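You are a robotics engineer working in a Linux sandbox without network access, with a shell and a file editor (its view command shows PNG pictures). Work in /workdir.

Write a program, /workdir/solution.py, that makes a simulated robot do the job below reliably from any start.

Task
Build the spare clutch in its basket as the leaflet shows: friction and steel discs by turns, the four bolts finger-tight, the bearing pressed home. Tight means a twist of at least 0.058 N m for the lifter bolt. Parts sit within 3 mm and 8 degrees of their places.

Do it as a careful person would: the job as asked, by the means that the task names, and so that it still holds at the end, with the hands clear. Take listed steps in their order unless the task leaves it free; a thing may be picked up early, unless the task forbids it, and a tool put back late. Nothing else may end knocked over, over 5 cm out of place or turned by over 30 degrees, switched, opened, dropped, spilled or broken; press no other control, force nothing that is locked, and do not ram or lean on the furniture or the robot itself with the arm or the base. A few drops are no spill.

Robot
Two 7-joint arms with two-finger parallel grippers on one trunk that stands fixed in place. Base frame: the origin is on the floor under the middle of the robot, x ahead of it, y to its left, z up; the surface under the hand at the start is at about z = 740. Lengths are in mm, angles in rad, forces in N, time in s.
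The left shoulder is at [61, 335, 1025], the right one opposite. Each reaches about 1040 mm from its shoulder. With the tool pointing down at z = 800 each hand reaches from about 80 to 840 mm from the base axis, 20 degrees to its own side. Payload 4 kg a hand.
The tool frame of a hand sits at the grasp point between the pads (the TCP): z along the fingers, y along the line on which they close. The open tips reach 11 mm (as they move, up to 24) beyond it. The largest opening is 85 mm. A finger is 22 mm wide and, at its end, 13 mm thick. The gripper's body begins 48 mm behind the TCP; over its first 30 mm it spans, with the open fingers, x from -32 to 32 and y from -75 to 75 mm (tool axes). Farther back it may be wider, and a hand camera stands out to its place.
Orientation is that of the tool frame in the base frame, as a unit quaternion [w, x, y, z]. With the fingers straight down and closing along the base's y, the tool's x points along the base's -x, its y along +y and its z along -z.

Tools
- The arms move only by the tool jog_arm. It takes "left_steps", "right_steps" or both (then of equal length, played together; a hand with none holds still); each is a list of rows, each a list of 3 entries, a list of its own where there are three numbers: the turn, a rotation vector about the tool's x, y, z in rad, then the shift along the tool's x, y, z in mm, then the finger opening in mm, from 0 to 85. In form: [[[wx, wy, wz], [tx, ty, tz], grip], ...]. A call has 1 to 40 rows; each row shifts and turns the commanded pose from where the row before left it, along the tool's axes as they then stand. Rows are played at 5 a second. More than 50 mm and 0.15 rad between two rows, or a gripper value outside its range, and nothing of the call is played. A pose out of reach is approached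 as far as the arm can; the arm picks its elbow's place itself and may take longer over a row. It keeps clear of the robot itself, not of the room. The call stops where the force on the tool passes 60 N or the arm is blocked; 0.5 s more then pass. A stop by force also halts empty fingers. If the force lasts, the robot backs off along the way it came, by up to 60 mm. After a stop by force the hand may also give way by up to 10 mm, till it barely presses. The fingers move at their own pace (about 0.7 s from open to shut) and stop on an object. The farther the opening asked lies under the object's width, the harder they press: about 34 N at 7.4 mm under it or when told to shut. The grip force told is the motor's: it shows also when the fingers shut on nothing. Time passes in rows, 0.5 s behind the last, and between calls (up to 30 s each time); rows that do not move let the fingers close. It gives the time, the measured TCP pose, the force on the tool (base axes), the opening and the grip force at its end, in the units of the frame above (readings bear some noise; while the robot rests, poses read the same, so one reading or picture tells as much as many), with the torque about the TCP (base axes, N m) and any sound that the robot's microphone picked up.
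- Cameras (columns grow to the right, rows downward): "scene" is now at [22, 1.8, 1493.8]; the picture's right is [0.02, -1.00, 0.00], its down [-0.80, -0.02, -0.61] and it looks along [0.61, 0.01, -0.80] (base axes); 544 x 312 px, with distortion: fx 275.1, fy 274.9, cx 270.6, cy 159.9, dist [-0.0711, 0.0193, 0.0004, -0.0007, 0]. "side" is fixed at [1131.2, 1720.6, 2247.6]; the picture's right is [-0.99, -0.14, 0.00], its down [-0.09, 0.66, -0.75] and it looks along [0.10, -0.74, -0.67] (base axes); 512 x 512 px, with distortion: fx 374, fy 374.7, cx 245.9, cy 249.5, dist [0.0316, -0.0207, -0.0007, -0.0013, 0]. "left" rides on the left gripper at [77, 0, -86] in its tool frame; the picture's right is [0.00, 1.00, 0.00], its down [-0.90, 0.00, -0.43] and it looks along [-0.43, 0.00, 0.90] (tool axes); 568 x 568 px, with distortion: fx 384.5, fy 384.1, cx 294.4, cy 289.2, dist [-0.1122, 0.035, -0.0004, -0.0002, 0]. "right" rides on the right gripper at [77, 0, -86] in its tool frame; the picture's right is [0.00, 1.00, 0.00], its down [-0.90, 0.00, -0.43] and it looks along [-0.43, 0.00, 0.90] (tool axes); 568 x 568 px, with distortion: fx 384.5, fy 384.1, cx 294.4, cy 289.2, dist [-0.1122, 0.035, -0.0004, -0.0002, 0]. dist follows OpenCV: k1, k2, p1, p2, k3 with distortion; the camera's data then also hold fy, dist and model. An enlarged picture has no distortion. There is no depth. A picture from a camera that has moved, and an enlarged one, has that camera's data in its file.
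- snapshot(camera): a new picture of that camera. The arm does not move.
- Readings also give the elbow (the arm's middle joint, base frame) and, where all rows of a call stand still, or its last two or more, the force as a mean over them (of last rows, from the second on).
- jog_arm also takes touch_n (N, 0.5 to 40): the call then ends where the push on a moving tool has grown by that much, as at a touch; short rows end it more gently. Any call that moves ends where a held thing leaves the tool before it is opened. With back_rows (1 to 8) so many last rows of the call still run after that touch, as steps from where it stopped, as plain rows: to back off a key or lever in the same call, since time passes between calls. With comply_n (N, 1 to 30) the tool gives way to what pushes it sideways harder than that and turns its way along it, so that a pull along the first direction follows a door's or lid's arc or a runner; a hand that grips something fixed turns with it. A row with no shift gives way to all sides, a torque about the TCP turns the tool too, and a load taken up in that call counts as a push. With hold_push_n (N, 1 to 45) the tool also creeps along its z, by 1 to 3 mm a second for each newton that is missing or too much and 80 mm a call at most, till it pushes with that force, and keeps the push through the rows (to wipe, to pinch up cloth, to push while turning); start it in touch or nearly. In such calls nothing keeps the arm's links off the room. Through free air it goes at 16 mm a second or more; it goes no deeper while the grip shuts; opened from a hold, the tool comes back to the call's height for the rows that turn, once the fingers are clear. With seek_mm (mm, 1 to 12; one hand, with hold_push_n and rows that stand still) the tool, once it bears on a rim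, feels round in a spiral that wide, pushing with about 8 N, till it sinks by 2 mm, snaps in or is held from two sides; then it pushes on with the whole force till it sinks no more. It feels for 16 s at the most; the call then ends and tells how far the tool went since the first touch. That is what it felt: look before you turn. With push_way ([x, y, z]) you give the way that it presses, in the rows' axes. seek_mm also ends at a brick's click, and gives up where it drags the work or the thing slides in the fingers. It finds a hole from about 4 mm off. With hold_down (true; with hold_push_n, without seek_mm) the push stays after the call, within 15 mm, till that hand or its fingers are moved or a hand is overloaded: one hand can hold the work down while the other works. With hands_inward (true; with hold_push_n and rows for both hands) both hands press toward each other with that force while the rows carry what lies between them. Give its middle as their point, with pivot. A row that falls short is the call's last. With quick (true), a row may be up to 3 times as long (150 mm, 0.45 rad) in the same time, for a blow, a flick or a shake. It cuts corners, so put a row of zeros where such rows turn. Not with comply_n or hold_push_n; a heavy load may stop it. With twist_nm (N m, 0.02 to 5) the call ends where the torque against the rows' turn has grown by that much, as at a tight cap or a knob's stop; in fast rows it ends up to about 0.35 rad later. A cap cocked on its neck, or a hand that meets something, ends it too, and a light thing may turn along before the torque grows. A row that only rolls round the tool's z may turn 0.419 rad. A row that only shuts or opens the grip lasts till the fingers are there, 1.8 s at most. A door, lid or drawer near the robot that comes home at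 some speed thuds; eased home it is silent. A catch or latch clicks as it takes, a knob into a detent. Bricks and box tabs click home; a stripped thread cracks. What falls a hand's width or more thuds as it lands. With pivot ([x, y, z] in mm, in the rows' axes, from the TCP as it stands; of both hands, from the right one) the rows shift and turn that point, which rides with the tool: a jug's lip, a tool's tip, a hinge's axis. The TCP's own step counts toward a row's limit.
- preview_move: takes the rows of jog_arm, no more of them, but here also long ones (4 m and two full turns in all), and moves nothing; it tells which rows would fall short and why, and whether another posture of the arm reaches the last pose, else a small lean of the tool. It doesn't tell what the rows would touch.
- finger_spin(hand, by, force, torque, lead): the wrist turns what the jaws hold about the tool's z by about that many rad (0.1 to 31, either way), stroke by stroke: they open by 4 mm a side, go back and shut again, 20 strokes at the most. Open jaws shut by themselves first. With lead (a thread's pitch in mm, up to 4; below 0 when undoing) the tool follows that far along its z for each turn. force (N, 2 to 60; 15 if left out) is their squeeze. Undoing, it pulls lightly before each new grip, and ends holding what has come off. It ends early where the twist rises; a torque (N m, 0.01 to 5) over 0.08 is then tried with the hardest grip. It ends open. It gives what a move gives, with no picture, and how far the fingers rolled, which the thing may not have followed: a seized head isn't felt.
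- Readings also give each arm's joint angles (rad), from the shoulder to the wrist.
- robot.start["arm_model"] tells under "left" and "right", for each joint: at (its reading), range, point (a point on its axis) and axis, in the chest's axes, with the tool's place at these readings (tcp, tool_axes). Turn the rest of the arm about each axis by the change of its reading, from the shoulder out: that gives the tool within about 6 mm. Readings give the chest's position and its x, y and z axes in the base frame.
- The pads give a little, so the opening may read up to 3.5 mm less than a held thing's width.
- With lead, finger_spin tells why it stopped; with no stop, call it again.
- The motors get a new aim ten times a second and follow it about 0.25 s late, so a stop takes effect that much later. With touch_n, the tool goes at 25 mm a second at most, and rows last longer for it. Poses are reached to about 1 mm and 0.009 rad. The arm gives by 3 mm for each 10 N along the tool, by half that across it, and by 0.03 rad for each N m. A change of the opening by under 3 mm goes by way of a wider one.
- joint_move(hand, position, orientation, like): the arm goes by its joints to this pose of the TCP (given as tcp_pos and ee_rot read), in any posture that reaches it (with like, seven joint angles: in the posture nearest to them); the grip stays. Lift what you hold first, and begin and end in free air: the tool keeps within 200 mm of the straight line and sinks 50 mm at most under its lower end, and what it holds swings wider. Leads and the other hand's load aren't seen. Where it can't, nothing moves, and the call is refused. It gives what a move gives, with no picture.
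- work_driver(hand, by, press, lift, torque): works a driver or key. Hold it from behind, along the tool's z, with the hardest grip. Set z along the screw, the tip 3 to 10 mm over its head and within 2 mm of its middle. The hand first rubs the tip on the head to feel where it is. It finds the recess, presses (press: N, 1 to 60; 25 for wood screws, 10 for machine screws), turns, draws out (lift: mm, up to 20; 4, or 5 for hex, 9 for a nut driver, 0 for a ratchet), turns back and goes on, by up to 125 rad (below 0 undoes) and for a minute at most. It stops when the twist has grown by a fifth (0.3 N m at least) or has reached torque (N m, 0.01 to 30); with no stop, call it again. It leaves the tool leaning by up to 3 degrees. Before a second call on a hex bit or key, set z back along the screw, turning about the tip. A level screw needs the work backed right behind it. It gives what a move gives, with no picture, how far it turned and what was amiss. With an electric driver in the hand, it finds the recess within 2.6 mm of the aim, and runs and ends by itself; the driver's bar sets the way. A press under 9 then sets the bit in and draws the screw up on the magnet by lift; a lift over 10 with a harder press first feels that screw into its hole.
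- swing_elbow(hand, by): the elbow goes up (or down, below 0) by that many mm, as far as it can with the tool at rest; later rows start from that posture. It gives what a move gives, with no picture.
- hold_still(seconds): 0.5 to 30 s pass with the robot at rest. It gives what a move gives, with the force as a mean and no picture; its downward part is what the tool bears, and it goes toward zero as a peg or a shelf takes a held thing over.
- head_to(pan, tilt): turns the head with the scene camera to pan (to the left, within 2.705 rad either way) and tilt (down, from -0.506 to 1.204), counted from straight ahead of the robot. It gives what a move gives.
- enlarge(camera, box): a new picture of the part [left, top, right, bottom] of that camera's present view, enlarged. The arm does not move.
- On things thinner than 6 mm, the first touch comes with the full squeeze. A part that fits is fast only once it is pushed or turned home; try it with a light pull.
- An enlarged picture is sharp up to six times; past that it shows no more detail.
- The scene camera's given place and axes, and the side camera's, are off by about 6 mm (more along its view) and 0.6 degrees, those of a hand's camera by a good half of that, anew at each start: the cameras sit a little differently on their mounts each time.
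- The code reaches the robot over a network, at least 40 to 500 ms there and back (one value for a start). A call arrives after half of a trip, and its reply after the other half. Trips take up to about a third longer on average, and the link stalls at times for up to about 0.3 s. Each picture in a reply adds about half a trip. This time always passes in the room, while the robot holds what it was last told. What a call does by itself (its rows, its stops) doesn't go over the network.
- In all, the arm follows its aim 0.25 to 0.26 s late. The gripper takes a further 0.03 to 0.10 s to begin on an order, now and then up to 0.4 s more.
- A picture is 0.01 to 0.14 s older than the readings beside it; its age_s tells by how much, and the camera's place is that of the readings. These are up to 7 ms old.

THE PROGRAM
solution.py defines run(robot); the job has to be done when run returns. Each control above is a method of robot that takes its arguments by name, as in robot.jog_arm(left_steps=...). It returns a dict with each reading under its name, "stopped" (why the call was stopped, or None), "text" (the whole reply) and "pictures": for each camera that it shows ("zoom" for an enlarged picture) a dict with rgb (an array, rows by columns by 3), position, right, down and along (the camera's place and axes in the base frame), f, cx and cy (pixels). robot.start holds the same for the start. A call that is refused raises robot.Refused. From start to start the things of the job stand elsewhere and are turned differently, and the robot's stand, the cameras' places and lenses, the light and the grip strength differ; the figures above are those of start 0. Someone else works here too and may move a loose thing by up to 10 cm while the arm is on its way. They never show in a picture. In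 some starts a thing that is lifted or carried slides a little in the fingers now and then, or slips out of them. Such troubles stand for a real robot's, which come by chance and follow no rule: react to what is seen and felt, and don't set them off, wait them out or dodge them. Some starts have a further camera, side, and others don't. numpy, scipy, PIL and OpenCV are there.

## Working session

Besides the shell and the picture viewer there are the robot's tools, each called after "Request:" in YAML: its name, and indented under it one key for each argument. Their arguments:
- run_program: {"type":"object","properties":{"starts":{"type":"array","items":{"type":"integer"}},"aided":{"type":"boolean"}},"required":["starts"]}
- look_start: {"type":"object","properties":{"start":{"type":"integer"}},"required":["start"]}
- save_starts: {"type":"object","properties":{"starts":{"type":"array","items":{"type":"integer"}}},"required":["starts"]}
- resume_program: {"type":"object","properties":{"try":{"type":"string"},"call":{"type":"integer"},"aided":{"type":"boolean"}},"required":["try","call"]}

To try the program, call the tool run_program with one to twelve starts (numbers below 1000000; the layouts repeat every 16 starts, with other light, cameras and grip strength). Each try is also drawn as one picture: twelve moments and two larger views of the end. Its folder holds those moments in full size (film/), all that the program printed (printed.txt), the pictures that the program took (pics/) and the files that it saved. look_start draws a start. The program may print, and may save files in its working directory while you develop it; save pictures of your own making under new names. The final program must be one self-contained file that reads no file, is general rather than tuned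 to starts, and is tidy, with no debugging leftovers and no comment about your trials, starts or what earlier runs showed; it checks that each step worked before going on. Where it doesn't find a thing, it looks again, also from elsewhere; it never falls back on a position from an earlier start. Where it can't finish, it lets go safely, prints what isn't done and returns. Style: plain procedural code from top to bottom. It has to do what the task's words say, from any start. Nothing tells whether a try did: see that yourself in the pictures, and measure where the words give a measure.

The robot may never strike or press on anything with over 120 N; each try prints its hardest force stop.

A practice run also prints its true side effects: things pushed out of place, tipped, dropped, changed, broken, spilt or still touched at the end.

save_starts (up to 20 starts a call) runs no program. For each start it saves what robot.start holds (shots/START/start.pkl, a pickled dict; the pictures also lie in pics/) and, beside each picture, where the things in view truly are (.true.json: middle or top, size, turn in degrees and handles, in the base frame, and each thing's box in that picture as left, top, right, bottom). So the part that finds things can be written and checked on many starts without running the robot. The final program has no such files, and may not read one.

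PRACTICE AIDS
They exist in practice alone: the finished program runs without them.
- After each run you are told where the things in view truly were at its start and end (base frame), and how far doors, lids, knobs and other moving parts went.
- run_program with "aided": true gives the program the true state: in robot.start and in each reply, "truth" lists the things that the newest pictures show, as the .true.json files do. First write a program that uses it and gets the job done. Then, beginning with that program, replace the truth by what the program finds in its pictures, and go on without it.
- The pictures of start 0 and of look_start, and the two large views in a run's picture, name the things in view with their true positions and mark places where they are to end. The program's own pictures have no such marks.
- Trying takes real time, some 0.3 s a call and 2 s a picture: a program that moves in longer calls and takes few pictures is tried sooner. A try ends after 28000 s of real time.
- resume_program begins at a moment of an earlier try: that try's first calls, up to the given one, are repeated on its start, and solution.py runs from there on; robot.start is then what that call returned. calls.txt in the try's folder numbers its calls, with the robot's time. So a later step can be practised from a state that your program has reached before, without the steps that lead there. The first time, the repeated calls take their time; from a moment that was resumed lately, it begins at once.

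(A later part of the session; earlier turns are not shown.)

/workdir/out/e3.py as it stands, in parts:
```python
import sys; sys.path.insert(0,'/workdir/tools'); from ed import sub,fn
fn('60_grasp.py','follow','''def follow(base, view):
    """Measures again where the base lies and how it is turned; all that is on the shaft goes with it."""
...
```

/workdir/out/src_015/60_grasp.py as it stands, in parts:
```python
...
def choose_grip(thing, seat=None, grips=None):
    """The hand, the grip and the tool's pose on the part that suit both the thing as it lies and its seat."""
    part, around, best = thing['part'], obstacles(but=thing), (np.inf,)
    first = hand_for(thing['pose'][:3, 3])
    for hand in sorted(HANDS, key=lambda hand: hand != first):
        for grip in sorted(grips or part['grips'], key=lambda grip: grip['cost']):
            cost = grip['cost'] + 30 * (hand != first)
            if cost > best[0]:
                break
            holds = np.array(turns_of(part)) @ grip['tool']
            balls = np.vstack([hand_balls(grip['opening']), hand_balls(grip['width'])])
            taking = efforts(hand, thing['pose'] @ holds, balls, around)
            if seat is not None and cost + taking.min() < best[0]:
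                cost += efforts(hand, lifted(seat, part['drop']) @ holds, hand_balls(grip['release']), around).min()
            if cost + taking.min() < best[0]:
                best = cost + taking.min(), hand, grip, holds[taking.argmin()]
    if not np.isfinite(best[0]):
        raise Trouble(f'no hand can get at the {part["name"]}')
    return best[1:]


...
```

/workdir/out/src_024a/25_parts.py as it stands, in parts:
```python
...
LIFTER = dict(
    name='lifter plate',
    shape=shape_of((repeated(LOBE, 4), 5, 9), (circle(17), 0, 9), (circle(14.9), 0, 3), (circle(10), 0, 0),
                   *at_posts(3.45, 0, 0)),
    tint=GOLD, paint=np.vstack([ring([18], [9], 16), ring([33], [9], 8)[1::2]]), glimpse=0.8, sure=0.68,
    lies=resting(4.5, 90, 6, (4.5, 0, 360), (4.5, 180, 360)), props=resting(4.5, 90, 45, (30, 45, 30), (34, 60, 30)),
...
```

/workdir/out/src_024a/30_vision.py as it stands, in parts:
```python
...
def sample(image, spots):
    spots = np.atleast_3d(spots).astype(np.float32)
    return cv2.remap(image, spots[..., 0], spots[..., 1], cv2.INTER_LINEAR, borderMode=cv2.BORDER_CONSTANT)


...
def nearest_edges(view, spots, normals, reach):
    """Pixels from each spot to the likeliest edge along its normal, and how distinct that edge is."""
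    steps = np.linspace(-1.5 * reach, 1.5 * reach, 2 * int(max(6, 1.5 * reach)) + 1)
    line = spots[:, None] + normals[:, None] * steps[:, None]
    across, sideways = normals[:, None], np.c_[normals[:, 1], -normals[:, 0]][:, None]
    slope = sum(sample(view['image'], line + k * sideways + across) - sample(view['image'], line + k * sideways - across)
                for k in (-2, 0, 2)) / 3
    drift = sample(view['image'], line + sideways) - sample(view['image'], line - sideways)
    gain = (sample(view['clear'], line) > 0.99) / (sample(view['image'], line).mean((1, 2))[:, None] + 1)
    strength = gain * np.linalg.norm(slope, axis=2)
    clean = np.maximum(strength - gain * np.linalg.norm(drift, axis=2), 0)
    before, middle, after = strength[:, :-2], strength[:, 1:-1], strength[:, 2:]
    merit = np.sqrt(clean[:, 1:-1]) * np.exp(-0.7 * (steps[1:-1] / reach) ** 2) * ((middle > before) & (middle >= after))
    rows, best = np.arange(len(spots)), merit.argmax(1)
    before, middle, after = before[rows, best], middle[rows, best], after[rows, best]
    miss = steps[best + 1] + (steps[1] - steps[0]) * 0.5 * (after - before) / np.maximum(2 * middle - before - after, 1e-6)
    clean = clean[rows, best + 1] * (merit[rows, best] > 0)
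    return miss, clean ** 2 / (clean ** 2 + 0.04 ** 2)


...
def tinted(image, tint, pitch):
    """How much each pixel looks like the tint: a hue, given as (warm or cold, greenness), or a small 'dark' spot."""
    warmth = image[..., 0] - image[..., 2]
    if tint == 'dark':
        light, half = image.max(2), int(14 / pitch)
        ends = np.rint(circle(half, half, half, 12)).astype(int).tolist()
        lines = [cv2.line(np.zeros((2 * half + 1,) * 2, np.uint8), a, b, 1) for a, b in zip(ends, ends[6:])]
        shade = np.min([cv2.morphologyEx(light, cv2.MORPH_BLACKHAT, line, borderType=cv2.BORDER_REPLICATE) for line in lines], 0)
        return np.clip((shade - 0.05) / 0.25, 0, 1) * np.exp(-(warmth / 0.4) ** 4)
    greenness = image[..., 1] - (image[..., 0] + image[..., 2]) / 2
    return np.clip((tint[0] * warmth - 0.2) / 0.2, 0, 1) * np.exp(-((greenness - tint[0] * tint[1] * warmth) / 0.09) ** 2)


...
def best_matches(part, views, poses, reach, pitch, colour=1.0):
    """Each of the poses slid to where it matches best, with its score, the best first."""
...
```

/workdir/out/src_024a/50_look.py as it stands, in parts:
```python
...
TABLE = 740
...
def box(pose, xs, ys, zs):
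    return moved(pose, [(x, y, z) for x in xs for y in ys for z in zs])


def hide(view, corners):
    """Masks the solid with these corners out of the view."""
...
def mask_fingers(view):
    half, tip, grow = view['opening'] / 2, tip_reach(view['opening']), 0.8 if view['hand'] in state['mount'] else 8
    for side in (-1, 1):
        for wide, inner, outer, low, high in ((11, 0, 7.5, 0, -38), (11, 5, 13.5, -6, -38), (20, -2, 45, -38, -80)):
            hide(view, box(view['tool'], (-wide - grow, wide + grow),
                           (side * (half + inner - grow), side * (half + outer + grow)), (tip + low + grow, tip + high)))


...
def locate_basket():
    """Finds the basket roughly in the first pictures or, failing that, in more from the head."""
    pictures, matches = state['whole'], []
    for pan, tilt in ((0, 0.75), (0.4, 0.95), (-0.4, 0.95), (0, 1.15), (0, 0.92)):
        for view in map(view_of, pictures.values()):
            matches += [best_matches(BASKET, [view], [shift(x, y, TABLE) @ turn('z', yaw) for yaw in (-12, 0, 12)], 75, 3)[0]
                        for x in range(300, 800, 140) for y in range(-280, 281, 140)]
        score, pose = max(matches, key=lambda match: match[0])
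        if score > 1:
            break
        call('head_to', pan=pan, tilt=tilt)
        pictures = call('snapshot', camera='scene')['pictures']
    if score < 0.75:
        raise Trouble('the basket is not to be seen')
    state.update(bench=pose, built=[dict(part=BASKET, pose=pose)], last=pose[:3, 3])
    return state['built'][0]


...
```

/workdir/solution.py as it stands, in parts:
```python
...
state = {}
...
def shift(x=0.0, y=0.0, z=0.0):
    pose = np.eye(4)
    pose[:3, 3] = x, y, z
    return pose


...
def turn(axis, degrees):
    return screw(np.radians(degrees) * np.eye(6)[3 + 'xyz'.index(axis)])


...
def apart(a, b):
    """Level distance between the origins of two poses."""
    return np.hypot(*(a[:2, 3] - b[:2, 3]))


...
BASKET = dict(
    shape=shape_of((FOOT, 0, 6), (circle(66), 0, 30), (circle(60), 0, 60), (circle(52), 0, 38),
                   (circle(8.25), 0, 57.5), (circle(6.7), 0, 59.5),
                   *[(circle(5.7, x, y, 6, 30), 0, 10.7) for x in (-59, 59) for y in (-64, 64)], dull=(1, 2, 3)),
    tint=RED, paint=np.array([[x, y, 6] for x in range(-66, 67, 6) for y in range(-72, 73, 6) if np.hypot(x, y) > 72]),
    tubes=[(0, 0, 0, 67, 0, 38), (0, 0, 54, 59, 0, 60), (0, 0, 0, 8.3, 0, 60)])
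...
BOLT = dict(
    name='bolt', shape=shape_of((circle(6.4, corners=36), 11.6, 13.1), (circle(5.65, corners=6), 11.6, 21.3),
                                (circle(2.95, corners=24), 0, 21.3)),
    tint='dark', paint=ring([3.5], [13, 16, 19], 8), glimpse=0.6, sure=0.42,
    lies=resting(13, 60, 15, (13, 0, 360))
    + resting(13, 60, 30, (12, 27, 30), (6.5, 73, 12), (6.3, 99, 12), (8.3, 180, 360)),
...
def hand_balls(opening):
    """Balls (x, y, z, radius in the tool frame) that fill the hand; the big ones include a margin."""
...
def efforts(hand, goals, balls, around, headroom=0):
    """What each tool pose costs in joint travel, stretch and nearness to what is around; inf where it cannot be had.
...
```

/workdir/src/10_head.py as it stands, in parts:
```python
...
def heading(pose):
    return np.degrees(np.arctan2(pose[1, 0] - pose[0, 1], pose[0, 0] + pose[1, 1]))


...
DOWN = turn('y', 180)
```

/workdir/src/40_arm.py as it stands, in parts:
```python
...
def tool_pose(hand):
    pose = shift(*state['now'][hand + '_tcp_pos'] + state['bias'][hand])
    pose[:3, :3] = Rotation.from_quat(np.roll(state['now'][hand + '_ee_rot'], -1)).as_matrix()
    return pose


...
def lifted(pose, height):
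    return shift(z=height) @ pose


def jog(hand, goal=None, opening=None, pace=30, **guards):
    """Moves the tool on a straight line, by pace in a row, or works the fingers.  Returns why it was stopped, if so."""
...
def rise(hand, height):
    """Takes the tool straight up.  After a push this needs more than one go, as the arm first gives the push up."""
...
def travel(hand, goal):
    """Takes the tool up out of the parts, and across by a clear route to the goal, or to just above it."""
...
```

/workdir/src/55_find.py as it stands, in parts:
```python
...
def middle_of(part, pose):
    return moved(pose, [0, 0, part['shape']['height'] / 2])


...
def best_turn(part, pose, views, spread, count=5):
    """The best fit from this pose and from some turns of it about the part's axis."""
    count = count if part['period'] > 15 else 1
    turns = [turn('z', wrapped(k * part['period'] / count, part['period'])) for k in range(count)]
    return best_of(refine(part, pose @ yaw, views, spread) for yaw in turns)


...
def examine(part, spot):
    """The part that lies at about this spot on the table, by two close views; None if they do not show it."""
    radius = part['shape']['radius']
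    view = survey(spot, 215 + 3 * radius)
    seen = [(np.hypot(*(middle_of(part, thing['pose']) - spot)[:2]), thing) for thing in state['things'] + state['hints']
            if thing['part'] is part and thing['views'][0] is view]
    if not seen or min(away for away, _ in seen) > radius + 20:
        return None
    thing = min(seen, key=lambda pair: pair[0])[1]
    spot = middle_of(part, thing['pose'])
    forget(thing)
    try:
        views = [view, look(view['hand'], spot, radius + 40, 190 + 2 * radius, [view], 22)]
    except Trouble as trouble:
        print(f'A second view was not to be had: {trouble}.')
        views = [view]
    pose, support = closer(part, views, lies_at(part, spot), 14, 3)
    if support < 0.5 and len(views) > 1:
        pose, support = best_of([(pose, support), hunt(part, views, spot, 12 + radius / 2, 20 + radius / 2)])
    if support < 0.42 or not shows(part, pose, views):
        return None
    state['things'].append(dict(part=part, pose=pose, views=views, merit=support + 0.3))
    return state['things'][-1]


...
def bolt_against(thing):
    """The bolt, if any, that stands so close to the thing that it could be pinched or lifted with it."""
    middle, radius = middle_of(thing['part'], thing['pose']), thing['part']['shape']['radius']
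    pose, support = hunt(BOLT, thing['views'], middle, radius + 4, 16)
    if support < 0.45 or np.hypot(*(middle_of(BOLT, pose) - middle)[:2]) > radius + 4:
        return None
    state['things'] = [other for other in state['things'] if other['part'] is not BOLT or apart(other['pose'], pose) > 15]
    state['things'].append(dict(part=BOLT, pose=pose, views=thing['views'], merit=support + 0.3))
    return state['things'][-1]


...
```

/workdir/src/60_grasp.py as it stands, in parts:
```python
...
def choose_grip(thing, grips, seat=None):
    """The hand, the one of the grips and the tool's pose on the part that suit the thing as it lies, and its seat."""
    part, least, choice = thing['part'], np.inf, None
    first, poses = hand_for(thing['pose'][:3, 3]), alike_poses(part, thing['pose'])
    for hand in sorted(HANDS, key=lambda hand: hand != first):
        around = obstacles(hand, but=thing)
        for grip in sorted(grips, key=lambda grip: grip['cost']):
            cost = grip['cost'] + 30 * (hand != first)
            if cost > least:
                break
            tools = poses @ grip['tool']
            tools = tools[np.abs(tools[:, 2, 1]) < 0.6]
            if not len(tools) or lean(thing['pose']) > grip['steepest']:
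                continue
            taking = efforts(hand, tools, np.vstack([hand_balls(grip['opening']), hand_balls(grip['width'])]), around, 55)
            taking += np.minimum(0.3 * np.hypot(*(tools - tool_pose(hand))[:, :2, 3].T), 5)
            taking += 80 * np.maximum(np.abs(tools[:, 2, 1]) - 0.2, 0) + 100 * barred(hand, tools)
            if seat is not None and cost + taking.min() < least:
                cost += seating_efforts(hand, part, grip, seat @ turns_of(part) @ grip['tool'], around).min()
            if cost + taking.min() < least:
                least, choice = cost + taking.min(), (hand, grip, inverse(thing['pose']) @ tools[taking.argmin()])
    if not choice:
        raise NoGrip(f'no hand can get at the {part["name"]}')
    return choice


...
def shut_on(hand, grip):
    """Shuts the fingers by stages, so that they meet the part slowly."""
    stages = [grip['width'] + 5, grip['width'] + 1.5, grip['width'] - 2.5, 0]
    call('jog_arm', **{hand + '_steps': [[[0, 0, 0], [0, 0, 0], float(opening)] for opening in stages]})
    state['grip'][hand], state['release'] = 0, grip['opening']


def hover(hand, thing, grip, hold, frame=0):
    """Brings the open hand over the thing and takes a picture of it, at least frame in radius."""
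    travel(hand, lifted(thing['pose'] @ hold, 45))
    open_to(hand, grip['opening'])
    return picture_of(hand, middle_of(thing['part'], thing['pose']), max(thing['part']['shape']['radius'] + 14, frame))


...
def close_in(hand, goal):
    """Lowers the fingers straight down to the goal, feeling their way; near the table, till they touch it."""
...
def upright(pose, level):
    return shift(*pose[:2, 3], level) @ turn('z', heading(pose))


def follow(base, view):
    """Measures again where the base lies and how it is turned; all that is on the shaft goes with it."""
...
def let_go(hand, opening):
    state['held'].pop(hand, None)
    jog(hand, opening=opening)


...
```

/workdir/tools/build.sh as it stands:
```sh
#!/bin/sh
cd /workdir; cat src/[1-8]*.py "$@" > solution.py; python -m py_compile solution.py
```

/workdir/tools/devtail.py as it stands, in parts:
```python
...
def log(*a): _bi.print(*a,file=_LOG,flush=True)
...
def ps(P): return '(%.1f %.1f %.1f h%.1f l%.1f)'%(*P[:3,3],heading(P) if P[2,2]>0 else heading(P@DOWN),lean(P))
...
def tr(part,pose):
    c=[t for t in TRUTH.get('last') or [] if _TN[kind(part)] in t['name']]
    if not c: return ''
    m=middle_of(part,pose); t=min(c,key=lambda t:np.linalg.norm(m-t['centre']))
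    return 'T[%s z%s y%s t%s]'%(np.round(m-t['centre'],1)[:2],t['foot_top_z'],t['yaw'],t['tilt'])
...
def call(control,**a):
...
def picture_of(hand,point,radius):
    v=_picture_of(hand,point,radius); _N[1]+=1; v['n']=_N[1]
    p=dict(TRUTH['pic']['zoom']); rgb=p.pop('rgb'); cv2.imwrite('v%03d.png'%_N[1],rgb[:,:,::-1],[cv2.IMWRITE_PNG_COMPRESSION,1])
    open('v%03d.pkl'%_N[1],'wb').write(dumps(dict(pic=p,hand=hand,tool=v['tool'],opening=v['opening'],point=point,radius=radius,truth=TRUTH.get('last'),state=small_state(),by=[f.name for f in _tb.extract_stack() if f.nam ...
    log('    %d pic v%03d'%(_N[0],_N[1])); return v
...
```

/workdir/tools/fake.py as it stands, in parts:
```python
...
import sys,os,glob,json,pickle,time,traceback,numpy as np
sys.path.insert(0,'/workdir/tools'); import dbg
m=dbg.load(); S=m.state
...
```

```bash
cd /workdir/src; cat > /tmp/e2.py <<'E'
import sys,glob; sys.path.insert(0,'/workdir/tools'); from ed import *
sub('30_vision.py',
("""    slope = sum(sample(view['image'], line + k * sideways + across) - sample(view['image'], line + k * sideways - across)
                for k in (-2, 0, 2)) / 3
    drift = sample(view['image'], line + sideways) - sample(view['image'], line - sideways)
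    gain = (sample(view['clear'], line) > 0.99) / (sample(view['image'], line).mean((1, 2))[:, None] + 1)
""","""    slope = sum(sample(image, line + k * sideways + across) - sample(image, line + k * sideways - across)
                for k in (-2, 0, 2)) / 3
    drift = sample(image, line + sideways) - sample(image, line - sideways)
    gain = (sample(view['clear'], line) > 0.99) / (sample(image, line).mean((1, 2))[:, None] + 1)
"""),
("""    line = spots[:, None] + normals[:, None] * steps[:, None]
""","""    image, line = view['image'], spots[:, None] + normals[:, None] * steps[:, None]
"""),
("""    merit = np.sqrt(clean[:, 1:-1]) * np.exp(-0.7 * (steps[1:-1] / reach) ** 2) * ((middle > before) & (middle >= after))
""","""    peaks = (middle > before) & (middle >= after)
    merit = np.sqrt(clean[:, 1:-1]) * np.exp(-0.7 * (steps[1:-1] / reach) ** 2) * peaks
"""),
("""    miss = steps[best + 1] + (steps[1] - steps[0]) * 0.5 * (after - before) / np.maximum(2 * middle - before - after, 1e-6)
""","""    between = 0.5 * (after - before) / np.maximum(2 * middle - before - after, 1e-6)
    miss = steps[best + 1] + (steps[1] - steps[0]) * between
"""),
("""        shade = np.min([cv2.morphologyEx(light, cv2.MORPH_BLACKHAT, line, borderType=cv2.BORDER_REPLICATE) for line in lines], 0)
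""","""        shade = np.min([cv2.morphologyEx(light, cv2.MORPH_BLACKHAT, line, borderType=cv2.BORDER_REPLICATE)
                        for line in lines], 0)
"""),
("""    return np.clip((tint[0] * warmth - 0.2) / 0.2, 0, 1) * np.exp(-((greenness - tint[0] * tint[1] * warmth) / 0.09) ** 2)
""","""    depth = tint[0] * warmth
    return np.clip((depth - 0.2) / 0.2, 0, 1) * np.exp(-((greenness - tint[1] * depth) / 0.09) ** 2)
"""))
sub('50_look.py',
("""            hide(view, box(view['tool'], (-wide - grow, wide + grow),
                           (side * (half + inner - grow), side * (half + outer + grow)), (tip + low + grow, tip + high)))
""","""            across = side * (half + inner - grow), side * (half + outer + grow)
            hide(view, box(view['tool'], (-wide - grow, wide + grow), across, (tip + low + grow, tip + high)))
"""),
("""            matches += [best_matches(BASKET, [view], [shift(x, y, TABLE) @ turn('z', yaw) for yaw in (-12, 0, 12)], 75, 3)[0]
                        for x in range(300, 800, 140) for y in range(-280, 281, 140)]
""","""            matches += [best_matches(BASKET, [view], poses, 75, 3)[0] for poses in places]
"""),
("""    pictures, matches = state['whole'], []
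""","""    pictures, matches = state['whole'], []
    places = [[shift(x, y, TABLE) @ turn('z', yaw) for yaw in (-12, 0, 12)]
              for x in range(300, 800, 140) for y in range(-280, 281, 140)]
"""))
sub('55_find.py',
("""    seen = [(np.hypot(*(middle_of(part, thing['pose']) - spot)[:2]), thing) for thing in state['things'] + state['hints']
            if thing['part'] is part and thing['views'][0] is view]
""","""    seen = [(np.hypot(*(middle_of(part, thing['pose']) - spot)[:2]), thing)
            for thing in state['things'] + state['hints'] if thing['part'] is part and thing['views'][0] is view]
"""),
("""    state['things'] = [other for other in state['things'] if other['part'] is not BOLT or apart(other['pose'], pose) > 15]
""","""    state['things'] = [other for other in state['things']
                       if other['part'] is not BOLT or apart(other['pose'], pose) > 15]
"""))
sub('60_grasp.py',
("""            taking = efforts(hand, tools, np.vstack([hand_balls(grip['opening']), hand_balls(grip['width'])]), around, 55)
""","""            balls = np.vstack([hand_balls(grip['opening']), hand_balls(grip['width'])])
            taking = efforts(hand, tools, balls, around, 55)
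"""))
for f in sorted(glob.glob('*.py')):
    s=open(f).read().strip('\n')+'\n'
    open(f,'w').write(s if f.startswith('10') else '\n\n'+s)
E
python /tmp/e2.py; cd ..; tools/build.sh; awk 'length>120{print FILENAME": "FNR": "length}' src/*.py; python -m pyflakes solution.py 2>&1 | head; python -m pycodestyle --max-line-length=120 solution.py 2>&1 | head; 
export OMP_NUM_THREADS=1; (timeout 560 python tools/fake.py 6 10 12 > out/f1.txt 2>&1 &) ; timeout 560 python tools/fake.py 8 2 > out/f2.txt 2>&1; sleep 60; cat out/f1.txt out/f2.txt
```

```text
python3.13: No module named pyflakes
python3.13: No module named pycodestyle
===== 6 17 things
   friction disc [735.   0.] right w15 cost 6.0 part lean 0 tilt 24 tau 24
   bearing [ 936. -365.] right w27 cost 14.6 part lean 0 tilt 36 tau 36
      set with (585.0 -38.2 848.8 h90.0 l36.0) z [ 0.   0.6 -0.8] q [ 0.2  0.8  0.   1.5 -0.8  0.9 -1.2] cpu 58
The clutch is built.
calls 428 cpu 59
===== 10 17 things
   spring [ 250. -227.] right w18 cost 6.0 part lean 0 tilt 24 tau 24
   spring [ 287. -370.] right w18 cost 6.0 part lean 0 tilt 24 tau 24
   bolt [ 351. -292.] right w10 cost 13.5 part lean 0 tilt 36 tau 36
      set with (344.1 60.9 849.7 h-45.0 l36.0) z [ 0.4 -0.4 -0.8] q [1.3 0.8 0.  1.5 0.6 1.2 0.8] cpu 73
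The clutch is built.
calls 429 cpu 83
===== 12 17 things
The clutch is built.
calls 429 cpu 66
===== 8 17 things
   clutch centre [720. -85.] right w26 cost 5.8 part lean 0 tilt 12 tau 12
   lifter plate [ 922. -230.] right w71 cost 17.0 part lean 0 tilt 36 tau 36
   put aside lifter plate [ 715. -140.] lean 0
   bearing [ 767. -265.] right w27 cost 14.6 part lean 0 tilt 36 tau 36
      set with (626.8 70.0 848.8 h0.0 l36.0) z [ 0.6  0.  -0.8] q [0.8 0.8 0.  1.4 0.9 0.6 1.7] cpu 85
The clutch is built.
calls 440 cpu 86
===== 2 17 things
   friction disc [585. 390.] left w15 cost 5.6 part lean 0 tilt 8 tau 8
   bolt [ 376. -291.] right w10 cost 13.5 part lean 0 tilt 36 tau 36
      set with (441.9 58.0 849.7 h-30.0 l36.0) z [ 0.5 -0.3 -0.8] q [1.1 0.8 0.  1.5 0.8 1.  1. ] cpu 66
The clutch is built.
calls 427 cpu 75
```

```bash
cd /workdir; cat > tools/testtail.py <<'E'

# ================= test harness, development only
_RNG=[]; _CNT=[0]; _ERR=[np.zeros(2)]
def _rng():
    if not _RNG:
        seed=int(abs(state['robot'].start['left_tcp_pos'][0]*1000+state['robot'].start['right_tcp_pos'][1]*10)); _RNG.extend([np.random.default_rng(seed),seed%4]); log('SUBSET',_RNG[1])
    return _RNG[0]
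_true_up,_press_home,_line_up,_install=true_up,press_home,line_up,install
def true_up(lifter,wanted):
    R=_rng(); n=_CNT[0]; _CNT[0]+=1
    if _RNG[1]==0 and n==0: log('DISPLACE'); _true_up(lifter,wanted@shift(*R.uniform(-1.5,1.5,2))@turn('z',R.choice([-11,11])))
    if _RNG[1]==1 and n==4: log('DISPLACE'); _true_up(lifter,wanted@turn('z',7))
    _true_up(lifter,wanted); log('TRUED',ps(lifter['pose']),tr(LIFTER,lifter['pose']))
def install(part,base,offset):
    R=_rng(); a=R.uniform(0,6.28); _ERR[0]=np.r_[np.cos(a),np.sin(a)]*R.uniform(1.3,2.6)*(part is BOLT and _RNG[1]>=2 and R.random()<0.5)
    if _ERR[0].any(): log('AIM ERROR',_ERR[0])
    return _install(part,base,offset)
def line_up(*a): return shift(*_ERR[0])@_line_up(*a)
def _mz(hand):
    return np.mean([call('hold_still',seconds=0.5)[hand+'_moment'][2] for _ in range(7)])
def press_home(bearing,lifter):
    _press_home(bearing,lifter)
    if _RNG[1] not in (0,2): return
    for k,bolt in enumerate([t for t in state['built'] if t['part'] is BOLT][:2]):
        hand,grip,hold=choose_grip(bolt,BOLT['grips'][:1]); v=hover(hand,bolt,grip,hold,55); follow(lifter,v)
        pose,_=best_turn(BOLT,bolt['pose'],[v],(0.5,0.5,0.5,0.01,0.01,0.2)); bolt['pose']=upright(pose,bolt['pose'][2,3])
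        hand,grip,hold=choose_grip(bolt,BOLT['grips'][:1]); travel(hand,lifted(bolt['pose']@hold,30)); close_in(hand,bolt['pose']@hold)
        out=['zero %.3f'%_mz(hand),tr(BOLT,bolt['pose'])]; shut_on(hand,grip); way=1 if k==0 else -1
        for step in range(6):
            out.append('%.1f:%.3f'%(heading(tool_pose(hand)@DOWN),_mz(hand)))
            jog(hand,state['aim'][hand]@turn('z',way*2.5))
        let_go(hand,20); rise(hand,50); picture_of(hand,middle_of(BOLT,bolt['pose']),55)
        log('TWIST','tighter' if way>0 else 'looser',*out,tr(BOLT,bolt['pose']))
E
tools/build.sh tools/devtail.py tools/testtail.py; mkdir -p out/src_024; cp src/*.py out/src_024; df -h /workdir | tail -1
```

```text
/dev/vda        252G  7.8G   74G  10% /
```

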